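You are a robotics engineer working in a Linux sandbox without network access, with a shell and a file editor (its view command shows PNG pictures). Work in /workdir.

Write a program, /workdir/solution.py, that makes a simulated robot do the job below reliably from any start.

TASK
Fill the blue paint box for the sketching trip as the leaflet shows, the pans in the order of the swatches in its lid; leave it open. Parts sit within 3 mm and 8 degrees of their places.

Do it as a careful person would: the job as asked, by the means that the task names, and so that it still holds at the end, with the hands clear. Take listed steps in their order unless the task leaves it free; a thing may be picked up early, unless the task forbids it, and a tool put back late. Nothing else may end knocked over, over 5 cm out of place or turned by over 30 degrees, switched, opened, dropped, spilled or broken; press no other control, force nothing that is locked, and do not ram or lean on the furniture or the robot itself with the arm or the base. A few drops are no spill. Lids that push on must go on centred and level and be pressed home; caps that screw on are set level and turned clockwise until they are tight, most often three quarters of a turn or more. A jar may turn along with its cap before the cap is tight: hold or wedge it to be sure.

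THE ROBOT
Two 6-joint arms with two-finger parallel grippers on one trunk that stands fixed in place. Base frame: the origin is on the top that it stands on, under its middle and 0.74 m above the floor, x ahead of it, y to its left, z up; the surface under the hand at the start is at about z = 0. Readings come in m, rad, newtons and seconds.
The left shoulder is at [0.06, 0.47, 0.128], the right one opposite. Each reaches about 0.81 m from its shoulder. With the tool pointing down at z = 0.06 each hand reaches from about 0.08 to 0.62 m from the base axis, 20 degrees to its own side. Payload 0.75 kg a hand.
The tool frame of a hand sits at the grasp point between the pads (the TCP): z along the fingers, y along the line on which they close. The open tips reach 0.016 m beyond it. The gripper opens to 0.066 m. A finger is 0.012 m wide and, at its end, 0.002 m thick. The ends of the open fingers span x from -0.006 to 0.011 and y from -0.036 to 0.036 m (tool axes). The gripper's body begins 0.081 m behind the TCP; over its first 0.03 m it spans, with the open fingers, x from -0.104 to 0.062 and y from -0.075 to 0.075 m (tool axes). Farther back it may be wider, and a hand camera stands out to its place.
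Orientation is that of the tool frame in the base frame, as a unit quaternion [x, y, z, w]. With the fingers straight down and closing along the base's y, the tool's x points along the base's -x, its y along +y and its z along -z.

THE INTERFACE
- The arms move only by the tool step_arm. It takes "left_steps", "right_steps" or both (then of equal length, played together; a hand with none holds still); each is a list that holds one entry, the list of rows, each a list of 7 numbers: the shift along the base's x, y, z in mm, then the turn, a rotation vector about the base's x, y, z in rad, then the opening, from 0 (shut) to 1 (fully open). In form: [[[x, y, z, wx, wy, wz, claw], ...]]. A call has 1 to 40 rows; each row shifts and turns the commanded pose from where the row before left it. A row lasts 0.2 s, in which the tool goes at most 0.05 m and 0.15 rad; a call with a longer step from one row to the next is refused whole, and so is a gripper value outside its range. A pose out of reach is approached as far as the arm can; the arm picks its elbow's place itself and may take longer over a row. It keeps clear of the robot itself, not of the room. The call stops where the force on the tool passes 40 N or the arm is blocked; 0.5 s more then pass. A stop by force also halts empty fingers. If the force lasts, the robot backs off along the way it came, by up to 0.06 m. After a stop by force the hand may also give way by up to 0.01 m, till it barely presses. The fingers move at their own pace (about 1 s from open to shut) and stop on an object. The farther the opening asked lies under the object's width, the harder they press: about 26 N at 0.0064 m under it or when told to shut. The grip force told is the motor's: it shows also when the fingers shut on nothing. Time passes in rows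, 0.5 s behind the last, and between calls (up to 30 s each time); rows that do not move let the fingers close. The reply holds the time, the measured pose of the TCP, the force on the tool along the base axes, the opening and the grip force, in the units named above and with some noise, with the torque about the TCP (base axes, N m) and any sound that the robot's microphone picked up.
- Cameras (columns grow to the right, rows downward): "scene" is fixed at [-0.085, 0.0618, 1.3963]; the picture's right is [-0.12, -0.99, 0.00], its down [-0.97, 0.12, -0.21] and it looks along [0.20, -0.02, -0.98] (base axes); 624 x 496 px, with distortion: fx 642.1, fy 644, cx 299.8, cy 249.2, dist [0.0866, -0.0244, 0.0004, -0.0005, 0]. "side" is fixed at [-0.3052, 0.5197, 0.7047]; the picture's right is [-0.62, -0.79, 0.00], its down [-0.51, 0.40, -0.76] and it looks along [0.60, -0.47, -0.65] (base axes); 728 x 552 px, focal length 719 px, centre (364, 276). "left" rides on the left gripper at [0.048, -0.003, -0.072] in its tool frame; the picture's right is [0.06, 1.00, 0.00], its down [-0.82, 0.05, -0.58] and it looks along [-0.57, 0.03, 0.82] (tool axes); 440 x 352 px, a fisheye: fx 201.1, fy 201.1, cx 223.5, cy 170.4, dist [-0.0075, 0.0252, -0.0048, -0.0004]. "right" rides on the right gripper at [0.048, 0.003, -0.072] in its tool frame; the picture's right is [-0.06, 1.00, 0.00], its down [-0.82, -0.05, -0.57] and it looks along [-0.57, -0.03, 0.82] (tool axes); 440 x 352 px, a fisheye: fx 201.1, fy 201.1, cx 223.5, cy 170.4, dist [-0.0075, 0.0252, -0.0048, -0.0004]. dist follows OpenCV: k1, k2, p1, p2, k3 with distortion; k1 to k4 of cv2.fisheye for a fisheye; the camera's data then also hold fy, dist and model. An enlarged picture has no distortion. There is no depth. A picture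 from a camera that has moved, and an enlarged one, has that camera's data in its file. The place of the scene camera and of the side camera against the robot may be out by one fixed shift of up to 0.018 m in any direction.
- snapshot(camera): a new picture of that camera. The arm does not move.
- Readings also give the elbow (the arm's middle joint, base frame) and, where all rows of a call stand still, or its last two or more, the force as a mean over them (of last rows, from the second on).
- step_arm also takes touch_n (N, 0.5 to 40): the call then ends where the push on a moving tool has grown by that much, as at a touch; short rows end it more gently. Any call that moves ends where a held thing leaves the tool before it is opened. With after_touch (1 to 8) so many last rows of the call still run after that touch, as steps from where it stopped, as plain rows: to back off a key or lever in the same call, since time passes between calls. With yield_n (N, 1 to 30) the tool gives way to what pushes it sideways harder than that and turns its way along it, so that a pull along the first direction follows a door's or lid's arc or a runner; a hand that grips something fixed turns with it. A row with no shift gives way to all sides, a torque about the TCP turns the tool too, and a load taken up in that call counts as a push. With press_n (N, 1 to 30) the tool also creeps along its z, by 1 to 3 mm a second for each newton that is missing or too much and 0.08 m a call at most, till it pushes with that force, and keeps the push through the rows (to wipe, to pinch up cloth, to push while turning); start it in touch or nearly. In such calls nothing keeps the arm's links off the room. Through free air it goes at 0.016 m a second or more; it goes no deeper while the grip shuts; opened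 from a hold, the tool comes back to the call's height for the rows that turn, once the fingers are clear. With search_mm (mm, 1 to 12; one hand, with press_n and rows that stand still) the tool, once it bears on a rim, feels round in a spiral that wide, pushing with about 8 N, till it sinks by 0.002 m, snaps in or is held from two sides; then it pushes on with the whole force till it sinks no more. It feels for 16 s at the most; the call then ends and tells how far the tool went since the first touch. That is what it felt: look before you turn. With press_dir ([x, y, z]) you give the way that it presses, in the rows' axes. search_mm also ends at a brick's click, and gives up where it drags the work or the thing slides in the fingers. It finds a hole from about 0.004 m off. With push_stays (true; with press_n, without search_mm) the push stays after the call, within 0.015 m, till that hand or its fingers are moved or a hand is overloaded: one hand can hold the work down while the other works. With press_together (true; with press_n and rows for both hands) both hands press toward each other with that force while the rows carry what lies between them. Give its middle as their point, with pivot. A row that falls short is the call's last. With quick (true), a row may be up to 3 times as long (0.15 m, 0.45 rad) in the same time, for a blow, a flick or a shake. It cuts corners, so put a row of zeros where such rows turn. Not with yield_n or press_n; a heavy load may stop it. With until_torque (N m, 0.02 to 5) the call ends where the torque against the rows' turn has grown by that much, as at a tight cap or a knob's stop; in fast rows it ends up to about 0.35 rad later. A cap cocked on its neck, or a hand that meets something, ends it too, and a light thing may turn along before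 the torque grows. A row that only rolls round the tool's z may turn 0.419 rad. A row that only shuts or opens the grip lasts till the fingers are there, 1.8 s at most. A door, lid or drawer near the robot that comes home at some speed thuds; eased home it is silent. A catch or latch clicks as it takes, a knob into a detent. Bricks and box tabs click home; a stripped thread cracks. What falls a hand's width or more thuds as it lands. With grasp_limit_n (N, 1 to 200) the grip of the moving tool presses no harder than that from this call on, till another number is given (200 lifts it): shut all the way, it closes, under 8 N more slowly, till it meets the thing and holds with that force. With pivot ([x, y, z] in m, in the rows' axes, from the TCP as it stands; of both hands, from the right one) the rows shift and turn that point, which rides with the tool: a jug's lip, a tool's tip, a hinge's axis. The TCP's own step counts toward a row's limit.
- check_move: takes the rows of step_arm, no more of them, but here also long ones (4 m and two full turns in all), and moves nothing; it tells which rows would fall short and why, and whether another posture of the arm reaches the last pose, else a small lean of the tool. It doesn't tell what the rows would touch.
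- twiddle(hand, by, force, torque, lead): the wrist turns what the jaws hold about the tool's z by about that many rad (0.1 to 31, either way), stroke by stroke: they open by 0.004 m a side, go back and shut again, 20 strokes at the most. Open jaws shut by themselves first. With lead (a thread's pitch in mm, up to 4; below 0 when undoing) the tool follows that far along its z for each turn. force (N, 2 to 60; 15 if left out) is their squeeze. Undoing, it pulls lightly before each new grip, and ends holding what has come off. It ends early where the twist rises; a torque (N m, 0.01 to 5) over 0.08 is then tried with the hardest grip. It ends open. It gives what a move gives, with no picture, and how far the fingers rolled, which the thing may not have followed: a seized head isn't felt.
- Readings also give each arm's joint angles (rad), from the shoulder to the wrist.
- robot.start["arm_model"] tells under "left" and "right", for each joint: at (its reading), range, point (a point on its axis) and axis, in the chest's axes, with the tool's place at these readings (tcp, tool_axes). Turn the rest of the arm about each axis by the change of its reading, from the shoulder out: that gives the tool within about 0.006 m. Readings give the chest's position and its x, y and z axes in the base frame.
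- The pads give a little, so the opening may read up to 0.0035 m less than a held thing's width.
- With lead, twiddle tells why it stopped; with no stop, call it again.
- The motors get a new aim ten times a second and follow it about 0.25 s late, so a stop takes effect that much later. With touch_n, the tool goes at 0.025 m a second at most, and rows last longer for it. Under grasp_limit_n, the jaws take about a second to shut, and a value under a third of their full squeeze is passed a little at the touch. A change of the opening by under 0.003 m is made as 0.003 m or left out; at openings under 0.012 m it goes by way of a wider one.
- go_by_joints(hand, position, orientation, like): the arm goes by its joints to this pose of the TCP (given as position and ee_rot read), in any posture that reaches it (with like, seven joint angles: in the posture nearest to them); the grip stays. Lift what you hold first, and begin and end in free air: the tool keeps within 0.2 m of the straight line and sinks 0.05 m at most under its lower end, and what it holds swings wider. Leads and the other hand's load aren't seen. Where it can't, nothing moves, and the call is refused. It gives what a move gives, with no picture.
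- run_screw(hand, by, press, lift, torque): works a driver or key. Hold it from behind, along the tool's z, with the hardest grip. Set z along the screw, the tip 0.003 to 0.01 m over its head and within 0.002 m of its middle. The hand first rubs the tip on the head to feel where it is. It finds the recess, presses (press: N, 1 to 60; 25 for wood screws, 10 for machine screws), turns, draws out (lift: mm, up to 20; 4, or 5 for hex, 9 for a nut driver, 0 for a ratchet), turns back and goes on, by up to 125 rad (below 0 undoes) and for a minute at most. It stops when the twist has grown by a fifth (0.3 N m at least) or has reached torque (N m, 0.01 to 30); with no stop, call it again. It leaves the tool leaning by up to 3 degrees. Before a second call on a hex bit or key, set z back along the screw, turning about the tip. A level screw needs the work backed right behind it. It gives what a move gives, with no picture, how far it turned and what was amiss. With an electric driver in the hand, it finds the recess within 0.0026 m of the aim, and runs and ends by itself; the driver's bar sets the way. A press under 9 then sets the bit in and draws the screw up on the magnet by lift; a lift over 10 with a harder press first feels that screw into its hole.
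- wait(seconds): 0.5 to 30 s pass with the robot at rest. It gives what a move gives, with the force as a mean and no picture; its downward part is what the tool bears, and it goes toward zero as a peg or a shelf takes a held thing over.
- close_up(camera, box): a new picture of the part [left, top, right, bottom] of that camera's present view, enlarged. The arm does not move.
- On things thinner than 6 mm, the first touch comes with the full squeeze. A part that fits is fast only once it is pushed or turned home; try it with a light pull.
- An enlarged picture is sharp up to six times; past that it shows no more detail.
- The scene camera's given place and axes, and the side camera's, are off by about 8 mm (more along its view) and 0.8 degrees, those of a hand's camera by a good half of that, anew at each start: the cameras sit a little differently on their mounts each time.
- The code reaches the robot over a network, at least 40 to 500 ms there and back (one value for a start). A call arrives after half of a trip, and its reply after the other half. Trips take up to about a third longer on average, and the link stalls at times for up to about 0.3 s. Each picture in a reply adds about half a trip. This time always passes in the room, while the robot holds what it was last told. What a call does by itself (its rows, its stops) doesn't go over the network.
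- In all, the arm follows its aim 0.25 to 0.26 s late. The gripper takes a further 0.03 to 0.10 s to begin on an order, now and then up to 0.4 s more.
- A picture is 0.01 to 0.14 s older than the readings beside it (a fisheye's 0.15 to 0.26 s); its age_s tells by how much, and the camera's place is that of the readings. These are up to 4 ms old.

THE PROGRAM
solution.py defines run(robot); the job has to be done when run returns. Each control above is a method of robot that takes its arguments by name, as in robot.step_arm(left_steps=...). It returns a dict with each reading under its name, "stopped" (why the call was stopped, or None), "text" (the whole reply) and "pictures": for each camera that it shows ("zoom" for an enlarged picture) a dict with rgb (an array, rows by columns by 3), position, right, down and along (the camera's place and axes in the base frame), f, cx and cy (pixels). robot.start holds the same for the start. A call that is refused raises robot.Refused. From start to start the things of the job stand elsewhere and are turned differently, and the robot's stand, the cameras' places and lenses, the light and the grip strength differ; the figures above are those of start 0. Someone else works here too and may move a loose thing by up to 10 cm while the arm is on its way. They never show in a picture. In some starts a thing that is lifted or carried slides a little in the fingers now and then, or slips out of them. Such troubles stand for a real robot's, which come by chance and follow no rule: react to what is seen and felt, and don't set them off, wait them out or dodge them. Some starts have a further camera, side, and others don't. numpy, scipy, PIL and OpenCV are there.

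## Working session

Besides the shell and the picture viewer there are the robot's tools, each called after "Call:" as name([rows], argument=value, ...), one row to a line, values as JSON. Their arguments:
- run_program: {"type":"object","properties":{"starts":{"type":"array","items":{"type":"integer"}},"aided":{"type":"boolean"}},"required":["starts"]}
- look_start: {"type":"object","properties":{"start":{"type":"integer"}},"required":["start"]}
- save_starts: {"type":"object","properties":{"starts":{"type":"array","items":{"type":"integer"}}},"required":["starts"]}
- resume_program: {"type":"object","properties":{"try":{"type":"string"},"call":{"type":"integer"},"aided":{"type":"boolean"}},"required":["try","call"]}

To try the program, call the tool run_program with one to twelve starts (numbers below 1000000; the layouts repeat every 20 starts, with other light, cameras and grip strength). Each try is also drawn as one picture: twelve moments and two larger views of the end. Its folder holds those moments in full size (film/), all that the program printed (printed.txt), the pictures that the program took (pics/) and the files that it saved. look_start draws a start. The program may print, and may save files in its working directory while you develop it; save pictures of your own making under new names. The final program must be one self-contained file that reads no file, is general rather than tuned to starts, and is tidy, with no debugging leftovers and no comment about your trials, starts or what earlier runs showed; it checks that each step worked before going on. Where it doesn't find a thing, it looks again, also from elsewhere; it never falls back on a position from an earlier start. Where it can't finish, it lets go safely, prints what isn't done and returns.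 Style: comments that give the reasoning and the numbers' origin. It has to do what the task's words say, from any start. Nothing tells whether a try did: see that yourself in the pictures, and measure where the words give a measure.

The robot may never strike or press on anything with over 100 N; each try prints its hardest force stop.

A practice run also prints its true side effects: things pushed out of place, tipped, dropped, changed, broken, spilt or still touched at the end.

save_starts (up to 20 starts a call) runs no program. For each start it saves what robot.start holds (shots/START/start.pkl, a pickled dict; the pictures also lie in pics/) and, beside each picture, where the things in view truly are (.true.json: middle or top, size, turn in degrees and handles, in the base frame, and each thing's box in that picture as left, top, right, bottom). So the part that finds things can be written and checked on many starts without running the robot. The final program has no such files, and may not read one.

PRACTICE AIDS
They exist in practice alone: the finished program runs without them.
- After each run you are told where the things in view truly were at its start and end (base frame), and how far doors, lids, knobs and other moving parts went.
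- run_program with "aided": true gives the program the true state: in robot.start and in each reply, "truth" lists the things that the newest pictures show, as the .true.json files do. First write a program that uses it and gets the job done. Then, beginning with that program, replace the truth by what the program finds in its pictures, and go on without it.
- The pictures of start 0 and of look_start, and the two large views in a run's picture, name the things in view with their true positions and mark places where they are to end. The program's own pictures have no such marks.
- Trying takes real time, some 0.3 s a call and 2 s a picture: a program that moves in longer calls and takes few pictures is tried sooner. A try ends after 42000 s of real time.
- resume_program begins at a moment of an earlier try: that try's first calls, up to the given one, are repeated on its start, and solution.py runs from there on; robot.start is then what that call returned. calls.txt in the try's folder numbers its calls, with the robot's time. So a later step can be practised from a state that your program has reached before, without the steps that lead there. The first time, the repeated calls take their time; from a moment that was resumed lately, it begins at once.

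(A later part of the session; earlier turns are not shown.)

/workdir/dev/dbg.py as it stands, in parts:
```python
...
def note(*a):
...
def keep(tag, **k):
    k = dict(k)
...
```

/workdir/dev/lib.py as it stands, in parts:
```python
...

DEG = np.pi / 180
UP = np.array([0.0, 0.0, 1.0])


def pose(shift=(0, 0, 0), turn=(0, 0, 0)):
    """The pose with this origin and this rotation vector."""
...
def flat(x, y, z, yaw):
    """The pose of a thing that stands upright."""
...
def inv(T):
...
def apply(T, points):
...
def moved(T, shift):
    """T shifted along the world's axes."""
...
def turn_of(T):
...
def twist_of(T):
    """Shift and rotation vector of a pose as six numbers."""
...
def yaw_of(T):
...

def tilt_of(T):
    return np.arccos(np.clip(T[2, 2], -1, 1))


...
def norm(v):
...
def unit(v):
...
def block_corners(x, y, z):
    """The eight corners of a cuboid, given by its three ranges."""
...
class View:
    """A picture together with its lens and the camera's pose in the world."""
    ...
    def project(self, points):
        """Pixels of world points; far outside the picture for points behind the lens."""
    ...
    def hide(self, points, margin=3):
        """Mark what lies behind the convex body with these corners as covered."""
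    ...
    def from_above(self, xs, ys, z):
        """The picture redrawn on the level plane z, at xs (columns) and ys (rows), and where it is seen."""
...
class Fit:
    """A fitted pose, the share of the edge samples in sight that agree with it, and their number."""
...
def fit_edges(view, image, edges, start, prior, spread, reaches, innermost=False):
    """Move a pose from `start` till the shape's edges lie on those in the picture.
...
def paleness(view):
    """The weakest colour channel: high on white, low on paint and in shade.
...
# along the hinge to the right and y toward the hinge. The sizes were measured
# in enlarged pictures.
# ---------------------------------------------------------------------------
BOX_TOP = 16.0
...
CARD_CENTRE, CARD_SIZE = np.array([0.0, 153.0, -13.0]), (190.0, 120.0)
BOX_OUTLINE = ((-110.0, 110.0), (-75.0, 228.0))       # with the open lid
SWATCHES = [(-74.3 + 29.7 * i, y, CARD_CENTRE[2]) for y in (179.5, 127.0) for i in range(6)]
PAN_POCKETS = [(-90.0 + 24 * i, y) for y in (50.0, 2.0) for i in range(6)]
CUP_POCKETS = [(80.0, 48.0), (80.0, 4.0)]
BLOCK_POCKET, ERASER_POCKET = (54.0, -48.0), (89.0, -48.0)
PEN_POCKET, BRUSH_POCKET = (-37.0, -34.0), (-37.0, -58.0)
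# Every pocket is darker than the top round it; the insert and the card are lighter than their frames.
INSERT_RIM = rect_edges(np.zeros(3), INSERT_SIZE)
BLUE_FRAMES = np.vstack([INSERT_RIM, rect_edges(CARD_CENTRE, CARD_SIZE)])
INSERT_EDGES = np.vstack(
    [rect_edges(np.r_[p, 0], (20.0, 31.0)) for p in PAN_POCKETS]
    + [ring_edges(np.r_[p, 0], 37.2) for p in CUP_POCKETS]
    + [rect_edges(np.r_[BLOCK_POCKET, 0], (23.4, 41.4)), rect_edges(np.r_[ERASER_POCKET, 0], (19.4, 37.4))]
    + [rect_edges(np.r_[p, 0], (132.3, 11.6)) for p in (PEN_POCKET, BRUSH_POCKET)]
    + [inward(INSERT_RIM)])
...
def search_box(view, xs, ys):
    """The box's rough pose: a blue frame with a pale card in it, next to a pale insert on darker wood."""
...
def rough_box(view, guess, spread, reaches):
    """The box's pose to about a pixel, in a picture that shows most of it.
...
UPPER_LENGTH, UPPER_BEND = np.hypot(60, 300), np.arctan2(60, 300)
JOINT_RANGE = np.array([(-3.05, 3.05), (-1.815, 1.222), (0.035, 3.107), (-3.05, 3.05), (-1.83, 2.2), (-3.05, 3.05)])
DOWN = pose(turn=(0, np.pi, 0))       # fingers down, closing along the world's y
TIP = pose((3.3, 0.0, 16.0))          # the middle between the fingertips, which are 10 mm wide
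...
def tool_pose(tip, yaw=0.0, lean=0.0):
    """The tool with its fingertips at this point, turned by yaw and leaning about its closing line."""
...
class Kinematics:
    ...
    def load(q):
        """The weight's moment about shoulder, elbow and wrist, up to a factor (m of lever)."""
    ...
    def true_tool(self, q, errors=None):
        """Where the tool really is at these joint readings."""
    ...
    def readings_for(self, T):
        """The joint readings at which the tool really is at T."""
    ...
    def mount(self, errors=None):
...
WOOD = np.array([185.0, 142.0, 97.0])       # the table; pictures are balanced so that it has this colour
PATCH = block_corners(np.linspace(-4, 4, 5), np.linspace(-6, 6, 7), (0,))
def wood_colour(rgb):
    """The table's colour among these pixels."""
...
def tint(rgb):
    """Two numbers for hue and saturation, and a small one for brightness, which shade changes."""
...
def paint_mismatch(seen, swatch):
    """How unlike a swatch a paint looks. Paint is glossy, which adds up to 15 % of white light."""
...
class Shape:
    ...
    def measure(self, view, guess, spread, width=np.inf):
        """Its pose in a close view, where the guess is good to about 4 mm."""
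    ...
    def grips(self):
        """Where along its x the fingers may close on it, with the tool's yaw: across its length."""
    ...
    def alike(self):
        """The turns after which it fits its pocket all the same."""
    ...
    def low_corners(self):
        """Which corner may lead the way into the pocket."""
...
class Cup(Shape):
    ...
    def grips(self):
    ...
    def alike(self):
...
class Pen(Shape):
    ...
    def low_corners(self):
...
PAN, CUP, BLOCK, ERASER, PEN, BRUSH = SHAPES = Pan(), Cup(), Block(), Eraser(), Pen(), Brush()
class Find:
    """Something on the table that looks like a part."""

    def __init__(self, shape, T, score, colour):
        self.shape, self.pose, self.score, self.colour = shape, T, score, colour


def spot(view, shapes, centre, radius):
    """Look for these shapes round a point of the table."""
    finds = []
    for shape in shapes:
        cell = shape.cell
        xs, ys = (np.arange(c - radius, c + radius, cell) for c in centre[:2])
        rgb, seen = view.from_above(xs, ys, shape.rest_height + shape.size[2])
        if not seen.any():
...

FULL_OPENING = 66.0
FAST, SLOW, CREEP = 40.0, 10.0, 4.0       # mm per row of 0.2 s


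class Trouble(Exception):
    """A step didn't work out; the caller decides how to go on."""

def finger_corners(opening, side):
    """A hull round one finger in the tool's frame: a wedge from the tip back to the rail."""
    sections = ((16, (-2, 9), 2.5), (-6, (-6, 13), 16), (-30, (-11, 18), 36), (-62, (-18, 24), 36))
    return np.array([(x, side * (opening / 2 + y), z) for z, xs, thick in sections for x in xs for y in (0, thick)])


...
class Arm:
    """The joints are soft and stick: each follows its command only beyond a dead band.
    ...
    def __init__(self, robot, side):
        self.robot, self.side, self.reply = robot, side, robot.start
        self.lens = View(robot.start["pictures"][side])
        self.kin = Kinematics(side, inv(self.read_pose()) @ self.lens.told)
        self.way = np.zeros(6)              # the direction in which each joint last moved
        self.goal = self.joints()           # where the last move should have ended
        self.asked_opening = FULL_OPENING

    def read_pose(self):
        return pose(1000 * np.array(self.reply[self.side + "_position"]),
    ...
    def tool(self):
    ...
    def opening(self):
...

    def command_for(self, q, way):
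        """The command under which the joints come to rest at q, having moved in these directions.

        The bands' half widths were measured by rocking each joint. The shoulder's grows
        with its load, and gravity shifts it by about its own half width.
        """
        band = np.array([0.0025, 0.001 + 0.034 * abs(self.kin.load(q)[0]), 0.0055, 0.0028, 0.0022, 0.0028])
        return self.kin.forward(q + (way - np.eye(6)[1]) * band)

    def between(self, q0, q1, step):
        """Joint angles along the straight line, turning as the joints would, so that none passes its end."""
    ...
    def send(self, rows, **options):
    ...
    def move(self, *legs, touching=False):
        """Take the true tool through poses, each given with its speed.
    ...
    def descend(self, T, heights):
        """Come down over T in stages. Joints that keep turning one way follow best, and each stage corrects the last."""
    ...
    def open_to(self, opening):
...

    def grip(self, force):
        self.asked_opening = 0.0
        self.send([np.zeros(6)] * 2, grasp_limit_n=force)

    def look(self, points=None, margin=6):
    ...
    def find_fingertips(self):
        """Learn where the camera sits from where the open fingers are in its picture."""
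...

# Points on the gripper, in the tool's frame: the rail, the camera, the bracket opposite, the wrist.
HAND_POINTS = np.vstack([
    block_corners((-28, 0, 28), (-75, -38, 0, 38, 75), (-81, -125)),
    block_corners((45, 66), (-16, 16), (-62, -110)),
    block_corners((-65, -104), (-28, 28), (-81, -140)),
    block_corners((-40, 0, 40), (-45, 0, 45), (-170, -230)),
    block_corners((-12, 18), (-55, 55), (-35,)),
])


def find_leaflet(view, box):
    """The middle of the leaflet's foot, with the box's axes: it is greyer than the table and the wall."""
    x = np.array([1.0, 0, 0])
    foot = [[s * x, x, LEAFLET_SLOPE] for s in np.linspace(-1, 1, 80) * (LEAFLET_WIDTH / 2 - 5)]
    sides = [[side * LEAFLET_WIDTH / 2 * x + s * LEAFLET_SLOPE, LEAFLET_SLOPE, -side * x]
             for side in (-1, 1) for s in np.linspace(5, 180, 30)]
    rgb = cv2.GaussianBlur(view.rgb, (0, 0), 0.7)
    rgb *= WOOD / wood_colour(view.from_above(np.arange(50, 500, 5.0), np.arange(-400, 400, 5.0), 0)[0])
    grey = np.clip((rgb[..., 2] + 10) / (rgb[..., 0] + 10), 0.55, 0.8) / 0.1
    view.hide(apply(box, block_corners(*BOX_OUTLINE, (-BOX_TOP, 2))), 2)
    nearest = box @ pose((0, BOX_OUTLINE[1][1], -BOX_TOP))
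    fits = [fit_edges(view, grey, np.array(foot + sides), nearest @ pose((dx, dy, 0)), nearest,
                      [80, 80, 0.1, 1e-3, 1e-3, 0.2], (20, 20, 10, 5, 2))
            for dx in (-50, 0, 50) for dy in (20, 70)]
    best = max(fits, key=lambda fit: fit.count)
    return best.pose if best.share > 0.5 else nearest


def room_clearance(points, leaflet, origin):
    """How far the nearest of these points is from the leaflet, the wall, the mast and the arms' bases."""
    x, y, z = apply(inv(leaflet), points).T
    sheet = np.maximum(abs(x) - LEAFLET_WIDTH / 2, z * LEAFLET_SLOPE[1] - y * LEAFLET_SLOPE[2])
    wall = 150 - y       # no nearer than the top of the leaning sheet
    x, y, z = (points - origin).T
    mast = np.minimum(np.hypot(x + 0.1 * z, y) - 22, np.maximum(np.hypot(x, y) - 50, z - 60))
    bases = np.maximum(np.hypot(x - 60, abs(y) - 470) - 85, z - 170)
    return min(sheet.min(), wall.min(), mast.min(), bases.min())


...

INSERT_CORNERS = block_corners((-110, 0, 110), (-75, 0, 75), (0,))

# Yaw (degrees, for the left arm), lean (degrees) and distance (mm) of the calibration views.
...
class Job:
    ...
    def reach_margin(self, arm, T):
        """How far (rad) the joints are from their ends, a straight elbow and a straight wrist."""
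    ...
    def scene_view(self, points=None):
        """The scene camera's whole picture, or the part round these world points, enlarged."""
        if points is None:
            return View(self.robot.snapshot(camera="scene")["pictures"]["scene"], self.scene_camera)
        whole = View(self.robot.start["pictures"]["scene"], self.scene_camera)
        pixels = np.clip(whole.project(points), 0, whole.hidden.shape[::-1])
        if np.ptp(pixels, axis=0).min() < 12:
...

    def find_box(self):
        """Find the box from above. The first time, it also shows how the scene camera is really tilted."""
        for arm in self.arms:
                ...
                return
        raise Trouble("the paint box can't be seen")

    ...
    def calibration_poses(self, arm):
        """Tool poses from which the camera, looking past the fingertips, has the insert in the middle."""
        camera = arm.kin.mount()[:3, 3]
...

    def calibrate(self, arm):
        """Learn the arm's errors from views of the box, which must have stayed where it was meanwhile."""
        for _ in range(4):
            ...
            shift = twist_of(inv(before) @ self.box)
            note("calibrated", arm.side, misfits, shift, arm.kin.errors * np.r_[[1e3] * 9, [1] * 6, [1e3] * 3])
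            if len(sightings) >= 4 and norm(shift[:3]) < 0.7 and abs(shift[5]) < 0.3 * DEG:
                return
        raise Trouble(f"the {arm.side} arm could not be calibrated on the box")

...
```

```bash
cd /workdir && cat > build.py <<'E'
import sys,glob
s=''.join(open(f).read().rstrip('\n')+'\n\n\n' for f in sorted(glob.glob('/workdir/src/[0-9]*.py'))).rstrip('\n')+'\n'
clean=''.join(l for l in s.splitlines(True) if '#DBG' not in l)
open('/workdir/dev/lib.py','w').write(clean)
if sys.argv[1:]==['-']: open('/workdir/solution.py','w').write(clean)
elif len(sys.argv)>1:
    for f in sys.argv[1:]: s+='\n\n'+open(f).read()
    open('/workdir/solution.py','w').write(s)
E
cat > src/70_room.py <<'E'
# ---------------------------------------------------------------------------
# The room: where the box is, what lies on the table, and what stands in the
# arms' way. The world's frame is that of the scene camera, levelled on the box.
# ---------------------------------------------------------------------------

LEAFLET_SIZE, LEAFLET_LEAN = (420.0, 297.0), 29 * DEG       # an A3 sheet on a stand behind the lid
LEAFLET_SLOPE = np.array([0, np.sin(LEAFLET_LEAN), np.cos(LEAFLET_LEAN)])
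LEAFLET_CORNERS = [(x * LEAFLET_SIZE[0], 0, 0) + s * LEAFLET_SIZE[1] * LEAFLET_SLOPE
                   for x in (-0.5, 0.5) for s in (0, 1)]


def find_leaflet(view, box):
    """The middle of the leaflet's foot, with the box's axes: it is greyer than the table and the wall."""
    x, half = np.array([1.0, 0, 0]), LEAFLET_SIZE[0] / 2
    foot = [[s * x, x, LEAFLET_SLOPE] for s in np.linspace(5 - half, half - 5, 80)]
    sides = [[side * half * x + s * LEAFLET_SLOPE, LEAFLET_SLOPE, -side * x]
             for side in (-1, 1) for s in np.linspace(5, 180, 30)]
    rgb = cv2.GaussianBlur(view.rgb, (0, 0), 0.7)
    rgb *= WOOD / wood_colour(view.from_above(np.arange(50, 500, 5.0), np.arange(-400, 400, 5.0), 0)[0])
    grey = np.clip((rgb[..., 2] + 10) / (rgb[..., 0] + 10), 0.55, 0.8) / 0.1
    view.hide(apply(box, block_corners(*BOX_OUTLINE, (-BOX_TOP, 2))), 2)
    nearest = box @ pose((0, BOX_OUTLINE[1][1], -BOX_TOP))
    fits = [fit_edges(view, grey, np.array(foot + sides), nearest @ pose((dx, dy, 0)), nearest,
                      [80, 80, 0.1, 1e-3, 1e-3, 0.2], (20, 20, 10, 5, 2))
            for dx in (-50, 0, 50) for dy in (20, 70)]
    best = max(fits, key=lambda fit: fit.count)
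    return best.pose if best.share > 0.5 else nearest


class Room:
    def __init__(self, robot):
        self.robot = robot
        self.camera = self.box = self.leaflet = None
        self.whole_view = self.box_view = None
        self.origin = np.zeros(3)       # the robot's own
        self.finds = []                 # loose things that look like parts
        self.mistakes = []              # finds that a closer look didn't bear out

    def clearance(self, points):
        """How far the nearest of these points is from the leaflet, the wall, the mast and the arms' bases."""
        x, y, z = apply(inv(self.leaflet), points).T
        sheet = np.maximum(abs(x) - LEAFLET_SIZE[0] / 2, z * LEAFLET_SLOPE[1] - y * LEAFLET_SLOPE[2])
        wall = LEAFLET_SIZE[1] * LEAFLET_SLOPE[1] - y       # no nearer than the top of the leaning sheet
        x, y, z = (points - self.origin).T
        mast = np.minimum(np.hypot(x + 0.1 * z, y) - 22, np.maximum(np.hypot(x, y) - 50, z - 60))
        bases = np.maximum(np.hypot(x - 60, abs(y) - 470) - 85, z - 170)
        return min(sheet.min(), wall.min(), mast.min(), bases.min())

    def box_distance(self, points):
        """How far points are from the box and its lid as seen from above, below zero on them."""
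        xy = apply(inv(self.box), points)[..., :2]
        return (abs(xy - np.mean(BOX_OUTLINE, 1)) - np.ptp(BOX_OUTLINE, axis=1) / 2).max(-1)

    def look(self, points=None):
        """The scene camera's whole picture, or the part round these world points, enlarged."""
        if points is None:
            return View(self.robot.snapshot(camera="scene")["pictures"]["scene"], self.camera)
        pixels = np.clip(self.whole_view.project(points), 0, self.whole_view.hidden.shape[::-1])
        if np.ptp(pixels, axis=0).min() < 12:
            return None
        box = np.r_[pixels.min(0), pixels.max(0)].tolist()
        return View(self.robot.close_up(camera="scene", box=box)["pictures"]["zoom"], self.camera)

    def find_box(self):
        """Find the box from above. The first time, it also shows how the scene camera is really tilted."""
        for _ in range(3):
            whole = self.whole_view = self.look()
            guess = search_box(whole, np.arange(-100, 700, 4.0), np.arange(-450, 450, 4.0))
            view = self.look(apply(guess, block_corners((-130, 130), (-95, 245), (0,))))
            first = self.camera is None
            spread = [20, 20, 25, 0.015, 0.015, 0.05] if first else [20, 20, 0.1, 1e-3, 1e-3, 0.05]
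            fit = rough_box(view, guess, spread, (24, 12, 6)) if view else Fit(guess)
            note("find_box", round(fit.share, 2), fit.count, twist_of(fit.pose))  #DBG
            if fit.share > 0.3:
                self.box, self.box_view = upright(fit.pose, BOX_TOP), view
                if first:
                    self.camera = whole.camera = view.camera = self.box @ inv(fit.pose) @ view.camera
                    self.leaflet = find_leaflet(whole, self.box)
                return
        raise Trouble("the paint box can't be seen")

    def swatches(self):
        """The colours in the lid, row by row from the left."""
        view = self.box_view
        return [np.median(view.colours(apply(self.box, centre + PATCH)), 0) * WOOD / wood_colour(view.rgb)
                for centre in SWATCHES]

    def gather(self, view, shapes, centre, radius):
        """Add what this view shows on the table to the finds; of two in one place, the clearer stays."""
        view.hide(apply(self.leaflet, LEAFLET_CORNERS))       # it shows pictures of all the parts
        for find in spot(view, shapes, centre, radius):
            point = find.pose[:3, 3]
            if self.box_distance(point) < 0 or self.clearance(point[None]) < 0:
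                continue
            if any(find.repeats(other, 6) for other in self.mistakes):
                continue
            twins = [other for other in self.finds if find.repeats(other, 18)]
            if all(find.score > other.score for other in twins):
                self.finds = [other for other in self.finds if other not in twins] + [find]

    def survey(self, shapes):
        """Look for these shapes all over the table, in enlarged pictures from above."""
        self.finds = []
        for x in (50, 290, 530):
            for y in (-420, -140, 140, 420):
                view = self.look(block_corners((x - 160, x + 160), (y - 180, y + 180), (0,)))
                if view:
                    self.gather(view, shapes, (x, y), 220)

    def bare_places(self, radius):
        """Points of the table with nothing but wood within this radius, nearest to the box's front first."""
        xs, ys = np.arange(40, 560, 4.0), np.arange(-420, 420, 4.0)
        rgb, seen = self.whole_view.from_above(xs, ys, 0.0)
        wooden = seen & (norm(tint(rgb) - tint(wood_colour(rgb))) < 0.09)
        rows, columns = np.nonzero(4 * cv2.distanceTransform(wooden.astype(np.uint8), cv2.DIST_L2, 3)[::6, ::6] > radius)
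        points = np.c_[xs[6 * columns], ys[6 * rows], 0 * rows]
        free = self.box_distance(points) > radius
        for find in self.finds:
            free &= find.distance(points) > radius
        return sorted(points[free], key=lambda point: norm(point - apply(self.box, (0, -100, 0))))
E
python3 - <<'E'
p='/workdir/src/10_geometry.py'; s=open(p).read()
s=s.replace('''def tilt_of(T):''','''def upright(T, z):
    """T without its tilt, at this height."""
    return flat(T[0, 3], T[1, 3], z, yaw_of(T))


def tilt_of(T):''')
s=s.replace('''DEG = np.pi / 180
UP = np.array([0.0, 0.0, 1.0])
''','''DEG = np.pi / 180
UP = np.array([0.0, 0.0, 1.0])
''')
open(p,'w').write(s)
p='/workdir/src/50_parts.py'; s=open(p).read()
s=s.replace('''        self.shape, self.pose, self.score, self.colour = shape, T, score, colour
''','''        self.shape, self.pose, self.score, self.colour = shape, T, score, colour

    def repeats(self, other, within):
        return self.shape is other.shape and norm(self.pose[:2, 3] - other.pose[:2, 3]) < within

    def distance(self, points):
        """How far points are from it, sideways or above."""
        x, y, z = apply(inv(self.pose), points).T
        return np.maximum(self.shape.distance(x, y), z - self.shape.size[2])
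''')
s=s.replace("def __init__(self, shape, T, score, colour):","def __init__(self, shape, T, score=1.0, colour=None):")
open(p,'w').write(s)
p='/workdir/src/60_arm.py'; s=open(p).read()
s=s.replace('''def finger_corners(''','''# Points on the gripper, in the tool's frame: the rail, the camera, the bracket opposite, the wrist.
HAND_POINTS = np.vstack([
    block_corners((-28, 0, 28), (-75, -38, 0, 38, 75), (-81, -125)),
    block_corners((45, 66), (-16, 16), (-62, -110)),
    block_corners((-65, -104), (-28, 28), (-81, -140)),
    block_corners((-40, 0, 40), (-45, 0, 45), (-170, -230)),
    block_corners((-12, 18), (-55, 55), (-35,)),
])


def fingertip_points(opening):
    """Points on the outside of both fingers' last 15 mm, in the tool's frame."""
    return np.array([(x, side * (opening / 2 + y), z) for z, y in ((16, 2.5), (11, 5.5), (6, 8.5), (1, 11.5))
                     for x in (-3, 3.3, 10) for side in (-1, 1)])


def finger_corners(''')
s=s.replace('''    def command_for(''','''    def reach_margin(self, T):
        """How far (rad) the joints would be from their ends, a straight elbow and a straight wrist."""
        q = self.kin.readings_for(T)
        return min((q - JOINT_RANGE[:, 0]).min(), (JOINT_RANGE[:, 1] - q).min(), q[2] - UPPER_BEND - 0.3, q[4] - 0.3)

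    def command_for(''')
s=s.replace("""        self.asked_opening = FULL_OPENING
""","""        self.asked_opening = FULL_OPENING
        self.held = self.hold = None        # the shape between the fingers, and the tool's pose in its frame
""")
s=s.replace('''    def grip(self, force):
        self.asked_opening = 0.0
        self.send([np.zeros(6)] * 2, grasp_limit_n=force)
''','''    def grip(self, shape, T):
        """Close on the part that lies at T; the fingers push it to their middle."""
        self.asked_opening = 0.0
        self.send([np.zeros(6)] * 2, grasp_limit_n=shape.force)
        self.held, self.hold = shape, inv(T) @ self.tool()

    def holds(self):
        """Whether the opening fits the part. Sponge gives by up to a quarter."""
        return self.held is not None and 0.7 * self.held.size[1] < self.opening() < self.held.size[1] + 2.5

    def held_pose(self):
        return self.tool() @ inv(self.hold)

    def release(self):
        self.open_to(self.held.size[1] + 2 * FINGER_GAP)
        self.held = None
''')
s=s.replace("FULL_OPENING = 66.0\n","FULL_OPENING = 66.0\nFINGER_GAP = 4.5       # between an open finger and a part: twice what the arm lands off at worst\n")
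open(p,'w').write(s)
p='/workdir/src/30_box.py'; s=open(p).read()
s=s.replace("SWATCHES = [(-74.3 + 29.7 * i, y, CARD_CENTRE[2]) for y in (179.5, 127.0) for i in range(6)]","SWATCHES = np.array([(-74.3 + 29.7 * i, y, CARD_CENTRE[2]) for y in (179.5, 127.0) for i in range(6)])")
s=s.replace("INSERT_RIM = ","INSERT_CORNERS = block_corners((-110, 0, 110), (-75, 0, 75), (0,))\nINSERT_RIM = ",1)
open(p,'w').write(s)
E
cat > src/80_job.py <<'E'
# ---------------------------------------------------------------------------
# The job.
# ---------------------------------------------------------------------------

# Yaw (degrees, for the left arm), lean (degrees) and distance (mm) of the calibration views.
# They differ enough to tell the joints' errors apart; the first ones keep well above the table.
CALIBRATION_VIEWS = ((0, 10, 270), (-50, -20, 300), (-140, -15, 260), (-90, -15, 190), (-90, 10, 230),
                     (-30, -15, 190), (45, 25, 200), (90, 25, 170), (100, 10, 230))
LEANS = np.array([0, 10, -10, 20, -20, 28, -28]) * DEG       # leaning lengthens the reach
TRAVEL_HEIGHT = 55.0       # of the fingertips: a carried part clears the cups, and wouldn't fall far
LOOK_HEIGHT = 30.0         # of the fingertips over where they will grip
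HOVER_HEIGHT = 16.0        # of a part over the insert: clear of the parts that are in
OFFSET = 2.0               # a part comes down this far off its pocket's middle, away from its low corner


class Part:
    """One step of the leaflet."""

    def __init__(self, name, shape, pocket, swatch=None):
        self.name, self.shape, self.swatch = name, shape, swatch
        self.mouth = pose((*pocket, 0.0))       # in the box's frame
        self.seat = moved(self.mouth, -UP * shape.depth)
        self.placed = False

    def entering(self, corner, height, shift, tilt=1.0):
        """Its pose in the box's frame with one corner low, at this height and shifted toward that corner."""
        slope = tilt * np.array(corner) * self.shape.slope()
        T = pose(turn=(-slope[1], slope[0], 0))
        lowest = apply(T, self.shape.foot())[:, 2].min()
        return self.mouth @ moved(T, (*(shift * np.array(corner)), height - lowest))


def leaflet_steps(swatches):
    parts = [Part(f"paint pan {i + 1}", PAN, pocket, swatch)
             for i, (pocket, swatch) in enumerate(zip(PAN_POCKETS, swatches))]
    parts += [Part(f"water cup {i + 1}", CUP, pocket) for i, pocket in enumerate(CUP_POCKETS)]
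    return parts + [Part(shape.name, shape, pocket) for shape, pocket in (
        (BLOCK, BLOCK_POCKET), (ERASER, ERASER_POCKET), (PEN, PEN_POCKET), (BRUSH, BRUSH_POCKET))]


def raised(T, height):
    """The tool pose T with the fingertips at least this high."""
    return moved(T, UP * max(0.0, height - (T @ TIP)[2, 3]))


class Job:
    def __init__(self, robot):
        self.room = Room(robot)
        self.arms = [Arm(robot, side) for side in ("left", "right")]
        self.parts = []

    # ----- getting about

    def ease(self, arm, T, things=(), opening=0.0):
        """1 for a tool pose with room to spare, falling below 0 where joints, hand or fingers have none."""
        fingers = apply(T, fingertip_points(opening))
        return min(1.0, arm.reach_margin(T) / 0.35, arm.reach_margin(moved(T, UP * 45)) / 0.25,
                   (self.room.clearance(apply(T, HAND_POINTS)) - 8) / 25,
                   *((thing.distance(fingers).min() + 1) / 4 for thing in things))

    def route_ease(self, arm, route):
        """The same for the worst point of a route."""
        points = HAND_POINTS
        if arm.held:
            points = np.vstack([points, apply(inv(arm.hold), arm.held.corners())])
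        joints = [arm.kin.readings_for(T) for T in route]
        poses = [arm.kin.true_tool(q) for q0, q1 in zip(joints, joints[1:]) for q in arm.between(q0, q1, 20)]
        return min(min(self.room.clearance(apply(T, points)) / 25, (arm.reach_margin(T) + 0.1) / 0.1, 1.0)
                   for T in poses)

    def travel(self, arm, T):
        """Up, across and down to T; by way of the open table if the straight way is tight."""
        here = arm.tool()
        up, over = raised(here, TRAVEL_HEIGHT), raised(T, TRAVEL_HEIGHT)
        routes = [[]]
        for via in ((260, 280), (260, 130), (180, 220), (340, 220)):
            tip = (via[0], -arm.kin.sign * via[1], max(up[2, 3], over[2, 3]) - TIP[2, 3])
            before, after = (moved(S, tip - (S @ TIP)[:3, 3]) for S in (up, over))
            routes += [[before], [after], [before, after]]
        good = min(self.route_ease(arm, [S, S]) for S in (up, over)) - 0.1
        route = next((r for r in routes if self.route_ease(arm, [up, *r, over]) > good), None)
        if route is None:
            route = max(routes, key=lambda r: self.route_ease(arm, [up, *r, over]))
        if route: note("   via", len(route), round(good, 2), round(self.route_ease(arm, [up, *route, over]), 2))  #DBG
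        legs = [(up, SLOW)] * bool(up[2, 3] > here[2, 3]) + [(S, FAST) for S in (*route, over)]
        arm.move(*legs, *[(T, SLOW)] * bool(over[2, 3] > T[2, 3]))

    def park(self, arm):
        """To the arm's own side, out of the other's way and the scene camera's view; low, if it carries."""
        if arm.held:
            here = raised(arm.tool(), TRAVEL_HEIGHT)
            target = moved(here, np.r_[np.array((250, -330 * arm.kin.sign)) - here[:2, 3], 0])
        else:
            target = tool_pose((240, -500 * arm.kin.sign, 260))
        if norm(arm.miss(target)) < 40:
            return
        if self.room.box is None:
            arm.move((raised(arm.tool(), 200), FAST), (target, FAST))
        else:
            self.travel(arm, target)

    def take_turn(self, arm):
        for other in self.arms:
            if other is not arm:
                self.park(other)

    def find_box(self):
        for arm in self.arms:
            self.park(arm)
        self.room.find_box()

    # ----- calibration

    def calibration_poses(self, arm):
        """Tool poses from which the camera, looking past the fingertips, has the insert in the middle."""
        camera = arm.kin.mount()[:3, 3]
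        for yaw, lean, distance in CALIBRATION_VIEWS:
            aim = camera + distance * unit(TIP[:3, 3] - camera)
            for toward_arm in (0, 30, 60):
                T = tool_pose((0, 0, 0), -arm.kin.sign * yaw * DEG, lean * DEG)
                T = moved(T, self.room.box[:3, 3] + (0, -arm.kin.sign * toward_arm, 0) - apply(T, aim))
                if arm.reach_margin(T) > 0.05 and self.room.clearance(apply(T, HAND_POINTS)) > 35:
                    yield T
                    break

    def calibrate(self, arm):
        """Learn the arm's errors from views of the box, which must have stayed where it was meanwhile."""
        for _ in range(4):
            box, sightings = self.room.box, []
            arm.kin.errors[:] = 0
            fingers_seen = False
            for T in self.calibration_poses(arm):
                arm.move((T, FAST))
                fingers_seen = fingers_seen or arm.find_fingertips()
                spread = [30, 30, 30, 0.1, 0.1, 0.1]
                rough = rough_box(arm.look(), box, spread, (40, 40, 20, 10, 5))
                view = arm.look(apply(rough.pose, INSERT_CORNERS))
                fit = fit_edges(view, paleness(view), INSERT_EDGES, rough.pose, box, spread, (4, 2, 1.5))
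                note("cal", arm.side, fingers_seen, round(rough.share, 2), round(fit.share, 2), fit.count)  #DBG
                if fit.share > 0.6 and fit.count > 250:
                    sighting, errors = (view.joints, box @ inv(fit.pose) @ view.camera), arm.kin.errors
                    if arm.kin.calibrate(sightings + [sighting]).max() < 2.5:
                        sightings.append(sighting)
                    else:
                        arm.kin.errors = errors
            self.find_box()
            shift = twist_of(inv(box) @ self.room.box)
            note("calibrated", arm.side, len(sightings), shift, arm.kin.errors * np.r_[[1e3] * 9, [1] * 6, [1e3] * 3])  #DBG
            if fingers_seen and len(sightings) >= 4 and norm(shift[:3]) < 0.7 and abs(shift[5]) < 0.3 * DEG:
                self.room.origin = arm.kin.errors[9:12].copy()
                return
        raise Trouble(f"the {arm.side} arm could not be calibrated on the box")

    # ----- which thing is which

    def waiting(self, shape=None):
        return [part for part in self.parts if not part.placed and shape in (None, part.shape)]

    def survey(self):
        self.find_box()
        self.room.survey([shape for shape in SHAPES if self.waiting(shape)])
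        for f in self.room.finds: note("   find", f.shape.name, round(f.score, 2), f.pose[:2, 3], round(yaw_of(f.pose) / DEG), f.colour.round())  #DBG

    def match(self, part):
        """The find that is this part, or None. Pans and swatches are paired so that all fit best."""
        finds = [find for find in self.room.finds if find.shape is part.shape]
        if part.shape is not PAN or not finds:
            return max(finds, key=lambda find: find.score, default=None)
        pans = self.waiting(PAN)
        cost = np.array([[paint_mismatch(find.colour, pan.swatch) + 0.3 * max(0, 0.55 - find.score)
                          for find in finds] for pan in pans])
        # Leaving a swatch without a pan costs as much as a clearly different colour.
        cost = np.hstack([cost, np.full((len(pans), len(pans)), 0.17)])
        column = linear_sum_assignment(cost**2)[1][pans.index(part)]
        note("   match", part.name, cost[pans.index(part), :len(finds)], column)  #DBG
        return finds[column] if column < len(finds) else None

    def search(self, part):
        """Look for a part from above, then with the hand cameras, first where the mast blocks the view."""
        self.survey()
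        for x, y in sorted(((x, y) for x in (110, 280, 450) for y in (-360, -180, 0, 180, 360)),
                           key=lambda place: np.hypot(*place)):
            if self.match(part):
                break
            views = [(arm, tool_pose((x + 70 * np.cos(yaw), y + 70 * np.sin(yaw), 130), yaw + np.pi, 15 * DEG))
                     for arm in self.arms for yaw in np.arange(8) * 45 * DEG]
            arm, T = max(views, key=lambda view: self.ease(*view) - 0.1 * (view[0].kin.sign * y > 0))
            if self.ease(arm, T) > 0:
                self.take_turn(arm)
                arm.asked_opening = FULL_OPENING
                self.travel(arm, T)
                view = arm.look(block_corners((x - 120, x + 120), (y - 120, y + 120), (0,)))
                keep("search", view=view)  #DBG
                self.room.gather(view, [shape for shape in SHAPES if self.waiting(shape)], (x, y), 160)
        return self.match(part)

    # ----- planning

    def placed_things(self, box):
        return [Find(part.shape, box @ part.seat) for part in self.parts if part.placed]

    def way_in(self, arm, part, hold):
        """The easiest way to put in a part held like this: the ease, its turn in the pocket, its low corner."""
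        shape, box = part.shape, self.room.box
        things = [thing for thing in self.placed_things(box) if thing.distance((box @ part.seat)[:3, 3]) < 60]
        # A long part leads with the end away from the fingers, which then can't lever it out.
        corners = [c for c in shape.low_corners() if c[0] * hold[0, 3] < 25]
        ways = [(self.ease(arm, box @ part.entering(corner, -shape.depth, 0) @ flat(0, 0, 0, turn) @ hold,
                           things, shape.size[1] + 2 * FINGER_GAP) - 0.05 * rank, turn, corner)
                for turn in shape.alike() for rank, corner in enumerate(corners)]
        return max(ways, key=lambda way: way[0])

    def grasps(self, find):
        """All ways to take a thing where it lies, as (ease, arm, hold), the easiest first."""
        shape, grasps = find.shape, []
        things = [other for other in self.room.finds + self.placed_things(self.room.box)
                  if other.score > 0.5 and 2 < other.distance(find.pose[:3, 3]) < 100]
        for arm in self.arms:
            for lean in LEANS:
                for x, yaw in shape.grips():
                    hold = tool_pose((x, 0, shape.tip_height + 5 * abs(np.sin(lean))), yaw, lean)
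                    ease = self.ease(arm, find.pose @ hold, things, shape.size[1] + 2 * FINGER_GAP)
                    if ease > 0:
                        grasps.append((ease - 0.8 * abs(lean - 3 * DEG), arm, hold))
        return sorted(grasps, key=lambda grasp: -grasp[0])

    def plan(self, part, find):
        """The arm and the hold for taking a part, and whether they can bring it all the way."""
        grasps = self.grasps(find)
        if not grasps:
            raise Trouble("it lies where no hand can take it")
        best, best_ease = grasps[0], -np.inf
        for grasp in grasps:
            if grasp[0] + 1 <= best_ease:
                break
            ease = self.way_in(grasp[1], part, grasp[2])[0]
            if ease > 0 and grasp[0] + ease > best_ease:
                best, best_ease = grasp, grasp[0] + ease
        note("   plan", best[1].side, round(best[0], 2), round(best_ease, 2), twist_of(best[2] @ TIP @ inv(DOWN)))  #DBG
        return best[1], best[2], best_ease > -np.inf

    # ----- taking

    def inspect(self, arm, find, hold):
        """Measure a find from close above. False if it isn't there."""
        shape = find.shape
        self.take_turn(arm)
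        arm.asked_opening = shape.size[1] + 24
        self.travel(arm, moved(find.pose @ hold, UP * LOOK_HEIGHT))
        view = arm.look(apply(find.pose, shape.corners(7)))
        fit = shape.measure(view, find.pose, [4, 4, 3, 0.01, 0.01, 0.1 if shape.period else 1e-3])
        note("   inspect", round(fit.share, 2), fit.count, twist_of(inv(find.pose) @ fit.pose) * DG)  #DBG
        keep("inspect", name=shape.name, view=view, T=find.pose, F=fit.pose)  #DBG
        if fit.share < 0.55:
            return False
        find.pose, find.score = upright(fit.pose, fit.pose[2, 3]), 1.0
        colours = view.colours(apply(fit.pose, PATCH + UP * shape.size[2]))
        if len(colours):
            find.colour = np.median(colours, 0) * WOOD / wood_colour(view.rgb)
        return True

    def take(self, arm, find, hold):
        shape, T = find.shape, find.pose @ hold
        arm.asked_opening = shape.size[1] + 2 * FINGER_GAP
        above = shape.size[2] - shape.tip_height + 5
        arm.descend(T, (above + 6, above, above / 2, 1))
        for _ in range(4):
            miss = arm.miss(T)
            note("   take miss", miss)  #DBG
            if abs(miss[2]) < 1.3 and norm(miss[:2]) < 2.5:
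                break
            arm.descend(T, (0,))
            if min(miss[2], arm.miss(T)[2]) > 4:
                raise Trouble("something is under the fingers")
        arm.grip(shape, find.pose)
        note("   grip", arm.opening())  #DBG
        if not arm.holds():
            raise Trouble("the fingers missed it")
        self.room.finds = [other for other in self.room.finds if norm(other.pose[:2, 3] - find.pose[:2, 3]) > 12]
        arm.hold = arm.hold @ pose(((inv(arm.hold)[1, 3]) * np.eye(3)[1]))

    def measure_hold(self, arm):
        """See how the part really sits in the fingers, since it may slide there."""
        if not arm.holds():
            raise Trouble("it slipped out")
        shape, guess = arm.held, arm.held_pose()
        view = arm.look(apply(guess, shape.corners(5)))
        view.hidden[:] = 0
        fit = shape.measure(view, guess, [3, 2, 3, 0.03, 0.08, 0.04 if shape.period else 1e-3], arm.opening() + 1)
        note("   hold", round(fit.share, 2), fit.count, twist_of(inv(guess) @ fit.pose) * DG, arm.opening())  #DBG
        keep("hold", name=shape.name, view=view, T=guess, F=fit.pose, opening=arm.opening())  #DBG
        if fit.share < 0.45:
            raise Trouble("it isn't seen in the fingers")
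        arm.hold = inv(fit.pose) @ view.tool

    # ----- putting in

    def sight_box(self, arm, part):
        """The box's pose as this hand sees it near a pocket, free of the arm's errors. None if it has gone."""
        box = self.room.box
        view = arm.look(apply(box @ part.mouth, block_corners((-80, 0, 80), (-80, 0, 80), (0,))))
        things = self.placed_things(box) + ([Find(arm.held, arm.held_pose())] if arm.held else [])
        for thing in things:
            corners = apply(thing.pose, thing.shape.corners(1.5))
            view.hide(np.c_[corners[:, :2], np.maximum(corners[:, 2], box[2, 3])])
        pale, spread = paleness(view), [4, 4, 2, 0.01, 0.01, 0.02]
        fit = max((fit_edges(view, pale, INSERT_EDGES, box, box, spread, reaches)
                   for reaches in ((20, 12, 6, 3, 2), (8, 5, 3, 2))), key=lambda fit: fit.count)
        note("   box", round(fit.share, 2), fit.count, twist_of(inv(box @ part.mouth) @ fit.pose @ part.mouth) * DG)  #DBG
        keep("box", name=part.name, view=view, T=box, F=fit.pose)  #DBG
        if fit.share < 0.45 or fit.count < 30:
            return None
        self.room.box = upright(fit.pose, BOX_TOP)
        return fit.pose

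    def insert(self, arm, part, box, turn, corner):
        """Put the held part into its pocket; False if it doesn't go in.

        The pockets leave half a millimetre a side and the arm lands within two. So the part comes
        down tilted and off centre, dips its low corner in and slides that into the pocket's corner.
        """
        shape, hold = part.shape, flat(0, 0, 0, turn) @ arm.hold

        def tool_at(height, shift, tilt=1.0):
            return box @ part.entering(corner, height, shift, tilt) @ hold

        def foot():
            return apply(inv(box @ part.mouth) @ arm.tool() @ inv(hold), shape.foot())

        def trace(tag): note("     ", tag, foot().mean(0)[:2] * np.where(corner, corner, 1), foot()[:, 2].min().round(1), foot()[:, 2].max().round(1), "yaw", round(yaw_of(inv(box) @ arm.tool() @ inv(hold)) / DEG, 2))  #DBG
        arm.descend(tool_at(0, -OFFSET), (10, 6, 3))
        trace("above")  #DBG
        for height in (2.5, 2, 2):
            if abs(foot().mean(0)[:2] + OFFSET * np.array(corner)).max() < 1.3:
                break
            arm.descend(tool_at(0, -OFFSET), (height,))
            trace("again")  #DBG
        height = -2.5
        arm.move((tool_at(height, -OFFSET), CREEP))
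        trace("dip")  #DBG
        while foot()[:, 2].min() > -1.3 and height > -6:
            height -= 1.5
            arm.move((tool_at(height, -OFFSET), CREEP), touching=True)
            trace("dip more")  #DBG
        for shift in (3, 5, 7):
            arm.move((tool_at(height - 1, shift), 2), (tool_at(height - 3, shift), 2), touching=True)
            trace("slide")  #DBG
            height -= 1
            if foot()[:, 2].min() < -3.8:
                break
        arm.move((tool_at(min(height - 2, -shape.depth) - 1, 1, 0), 2), touching=True)
        trace("level")  #DBG
        return foot()[:, 2].max() < -1.5

    def put_in(self, arm, part):
        """Carry the held part to its pocket and leave it there. False if this hold won't do."""
        for _ in range(5):
            ease, turn, corner = self.way_in(arm, part, arm.hold)
            note("   way", round(ease, 2), round(turn / DEG), corner)  #DBG
            if ease < -0.2:
                break
            hover = self.room.box @ part.entering(corner, HOVER_HEIGHT, -OFFSET) @ flat(0, 0, 0, turn) @ arm.hold
            if norm(arm.miss(hover)) > 30:
                self.travel(arm, hover)
            self.measure_hold(arm)
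            box = self.sight_box(arm, part)
            if box is None:
                self.find_box()
                continue
            done = self.insert(arm, part, box, turn, corner)
            if done:
                arm.release()
            arm.move((moved(arm.tool(), UP * 3), CREEP), (moved(arm.tool(), UP * 24), SLOW), touching=True)
            if done:
                return True
        return False

    def seated(self, arm, part):
        """Look whether the part that the arm has just let go of sits in its pocket."""
        box = self.sight_box(arm, part)
        seat = (self.room.box if box is None else box) @ part.seat
        view = arm.look(apply(seat, part.shape.corners(7)))
        fit = part.shape.measure(view, seat, [2, 2, 3, 0.05, 0.05, 0.03 if part.shape.period else 1e-3])
        error = twist_of(inv(seat) @ fit.pose)
        note("   seated", round(fit.share, 2), fit.count, error * DG, arm.reply["time"])  #DBG
        keep("seated", name=part.shape.name, view=view, T=seat, F=fit.pose)  #DBG
        return True

    def set_down(self, arm, part):
        """Leave the held part on a bare place from which it can be taken to its pocket."""
        shape = arm.held
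        for point in self.room.bare_places(np.hypot(*shape.size[:2]) / 2 + 14)[:40]:
            for yaw in np.arange(8) * 45 * DEG:
                find = Find(shape, flat(*point, yaw), colour=part.swatch)
                T = find.pose @ arm.hold
                if self.ease(arm, T) > 0.5 and self.plan(part, find)[2]:
                    self.travel(arm, moved(T, UP * 20))
                    arm.descend(T, (10, 4, -1))
                    arm.release()
                    self.room.finds.append(find)
                    return
        raise Trouble("there is no bare place to set it down")

    def bring(self, part):
        """One attempt at a step of the leaflet."""
        find = self.match(part) or self.search(part)
        if find is None:
            raise Trouble("it can't be found")
        arm, hold, _ = self.plan(part, find)
        if not self.inspect(arm, find, hold):
            self.room.mistakes.append(find)
            self.survey()
        elif self.match(part) is find:
            self.take(arm, find, hold)
            if self.put_in(arm, part):
                part.placed = self.seated(arm, part)
            else:
                self.set_down(arm, part)

    def run(self):
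        self.find_box()
        for arm in self.arms:
            self.calibrate(arm)
        self.parts = leaflet_steps(self.room.swatches())
        self.survey()
        for part in self.parts:
            for _ in range(3):
                note(part.name)  #DBG
                try:
                    self.bring(part)
                except Trouble as trouble:
                    print(f"{part.name}: {trouble}")
                    note("TROUBLE", trouble)  #DBG
                    for arm in self.arms:
                        if arm.held:
                            keep("trouble", view=arm.look())  #DBG
                            arm.release()
                    self.survey()
                if part.placed:
                    break
        self.find_box()
        keep("end", view=self.room.look(apply(self.room.box, INSERT_CORNERS)))  #DBG


def run(robot):
    Job(robot).run()
E
cat >> dev/dbg.py <<'E'
DG = np.array([1, 1, 1, 57.3, 57.3, 57.3])
E
python3 build.py dev/dbg.py && cd dev && cat > t26.py <<'E'
from viz import *
import lib,json,glob,time
np.set_printoptions(precision=2,suppress=True,linewidth=220)
class R: pass
for s in range(20):
    r=R(); r.start=pickle.load(open(f'../shots/{s}/start.pkl','rb')); th={}
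    for f in glob.glob(f'../shots/{s}/pics/*.true.json'):
        for t in json.load(open(f))['things']: th[t['name'],tuple(t['centre'])]=t
    j=Job(r); b=[t for t in th.values() if 'box' in t['name']][0]
    j.room.box=flat(b['centre'][0]*1e3,b['centre'][1]*1e3,16,b['yaw']*DEG); j.room.leaflet=j.room.box@pose((0,250,-16))
    j.parts=leaflet_steps([None]*12); names='yellow orange red pink purple blue teal green beige brown grey black'.split()+['cup','cup','blotting']
    F={}; left=[t for t in th.values()]
    for n,p in zip(names,j.parts):
        c=[t for t in left if n in t['name'] and 'box' not in t['name']]
        if c: left.remove(c[0]); F[p]=Find(p.shape,flat(c[0]['centre'][0]*1e3,c[0]['centre'][1]*1e3,0,c[0]['yaw']*DEG))
    j.room.finds=list(F.values()); out=[]; t0=time.time()
    for p in j.parts:
        if p in F:
            try:
                arm,hold,ok=j.plan(p,F[p]); lean=turn_of(inv(DOWN)@inv(flat(0,0,0,yaw_of(hold@inv(DOWN))))@hold)[1]/DEG
                e=j.ease(arm,F[p].pose@hold,[f for f in j.room.finds if f is not F[p]],p.shape.size[1]+9)
                out.append(f"{arm.side[0]}{lean:+.0f}:{e*9.9:.0f}/{j.way_in(arm,p,hold)[0]*9.9:.0f}"+('' if ok else '!RELAY'))
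            except Trouble: out.append('NONE')
            j.room.finds.remove(F[p])
        else: out.append('-')
        p.placed=True
    print(s,' '.join(out[:15]),round(time.time()-t0,1))
E
python3 t26.py
```

```text
0 l+0:10/10 l+28:5/10 l+0:10/10 l+0:10/10 l+0:10/9 l+10:10/9 l+0:10/10 l+0:10/10 l+0:10/10 l+0:10/10 l+0:10/10 l+10:10/10 r+0:10/10 r+0:10/10 r+0:10/10 0.4
1 l+0:10/10 l+0:10/10 l+10:10/10 l+0:10/10 l+0:10/10 l+28:7/9 l+0:10/10 l+0:10/10 l+0:10/10 l+0:10/10 l+0:10/10 l+0:10/10 r+0:10/10 r+0:10/10 r+0:10/10 0.2
2 l+0:10/10 l+0:10/10 l+0:10/10 l+0:10/10 l+0:10/9 l+10:10/10 l+0:10/10 l+0:10/10 l+0:10/10 l+0:10/10 l+0:10/10 l+0:10/9 r+0:10/10 r+0:10/10 l+10:10/10 0.2
3 r+28:10/8 l+0:10/10 l+0:10/10 l+0:10/10 l+0:10/10 l+0:10/10 l+0:10/10 l+0:10/10 l+0:10/10 l+0:10/10 l+0:10/10 l+0:10/10 r+0:10/10 l+10:10/10 r+0:10/10 0.2
4 l+0:10/10 l+0:10/10 l+10:10/10 l-20:9/10 l+0:10/9 l+10:10/9 l+28:9/9 l+0:10/10 l+0:10/10 l+0:10/10 l+0:10/10 l+10:10/10 r+0:10/10 r+10:10/10 r+0:10/10 0.2
5 l+0:10/10 l+0:10/10 l+0:10/10 l+0:10/10 l+0:10/10 r+28:8/10 l+0:10/10 l+0:10/10 l+20:10/10 l+0:10/10 l+0:10/10 l+10:9/10 r+0:10/10 r+0:10/10 r+0:10/10 0.2
6 l+0:10/10 l+0:10/10 l+0:10/10 l+0:10/10 l+0:10/9 l+10:10/10 l+0:10/10 l+0:10/10 l+20:4/10 l+0:10/10 l+0:10/10 l+0:10/9 r+0:10/10 r+28:10/10 r+0:10/10 0.2
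7 l+0:10/10 l+0:10/10 l+20:10/10 l+0:10/10 l+0:10/9 l+10:10/9 l+0:10/10 l+0:10/10 l+10:10/10 l+0:10/10 l+0:10/10 l+10:10/10 r+0:10/10 r+0:10/10 r+0:10/10 0.2
8 l+0:10/10 l+0:10/10 l+0:10/10 l+0:10/10 l+0:10/10 l-10:10/10 l+0:10/10 l+0:10/10 r+28:3/10 l+0:10/10 l+0:10/10 l+0:10/10 r+20:10/10 r+0:10/10 r+0:10/10 0.2
9 l+0:10/10 l+0:10/10 l+10:9/10 l+0:10/10 l+0:10/9 l+10:10/9 l+0:10/10 l+0:10/10 l+0:10/10 l+0:10/10 l+0:10/10 l+10:10/10 r+0:10/10 r+0:10/10 r+0:10/10 0.2
10 l+0:10/10 l+0:0/10 l+0:10/10 r+0:10/10 r+0:10/10 l+20:10/10 l+0:10/10 l+0:10/10 l+0:10/10 l+0:10/10 l+0:10/9 l+10:10/10 r+0:10/10 r+0:10/10 r+0:10/10 0.3
11 l+0:10/10 l+0:10/10 l+0:10/10 l+0:10/10 l+0:10/10 l+0:10/10 l+0:10/10 l+0:10/10 l+0:10/10 l-10:10/10 l+0:10/10 l+0:10/10 r+0:10/10 r+0:10/10 r+0:10/10 0.2
12 l+0:10/10 l+0:10/10 l+0:10/10 l+0:10/10 l+0:10/10 l+0:10/10 l+10:9/10 l+0:10/10 l+0:10/10 NONE l+0:10/10 l+0:10/10 r+0:10/10 r+0:10/10 r+0:10/10 0.2
13 l+0:10/10 l+0:10/10 l+0:10/10 l+0:10/10 l+0:10/10 l+28:10/10 l+0:10/10 l+0:10/10 l+0:10/10 l+0:10/10 l+0:10/10 l+0:10/10 r+0:10/10 r+0:10/10 r+0:10/10 0.2
14 NONE l+20:10/10 l+0:10/10 l+0:10/10 l+0:10/10 l+0:10/10 l+10:10/10 l+0:10/10 l+0:10/10 l+0:10/10 l+0:10/10 l+0:10/10 r+0:10/10 r+0:10/10 r+20:10/10 0.2
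15 l+0:10/10 l+0:10/10 l+0:10/10 l+0:10/10 l+0:10/10 l+0:10/10 l+0:10/10 l+28:8/10 NONE l+10:10/10 l+0:10/10 l+0:10/10 r+0:10/10 r+10:10/10 r+0:10/10 0.2
16 l+0:10/10 l+0:10/10 l+0:10/10 l+0:10/10 l+0:10/9 l+10:10/10 l+0:10/10 l+0:10/10 l+0:10/10 l+20:10/10 l+0:10/10 l+0:10/9 r+0:10/10 r+0:10/10 r+0:10/10 0.2
17 l+0:10/10 l+0:10/10 l+0:10/10 l+0:10/10 l+0:10/10 l+0:10/9 l+0:10/10 l+0:10/10 l+0:10/10 l+10:10/10 l+0:10/10 l+0:10/10 r+0:10/10 r+0:10/10 r+20:9/10 0.2
18 l+0:10/10 l+0:10/10 l+0:10/10 l+0:10/9 r+0:10/10 l+10:10/9 l+0:10/10 l+0:10/10 l+0:10/10 l+0:10/10 l+0:10/9 l+10:10/10 r+0:10/10 r+0:10/10 r+0:10/10 0.2
19 l+0:10/10 l+0:10/10 l+0:10/10 l+0:10/10 l+0:10/10 l+0:10/10 l+0:10/10 l+0:10/10 l+0:10/10 l+0:10/10 l+0:10/10 l+0:10/10 r+0:10/10 r+0:10/10 r+0:10/10 0.2
```

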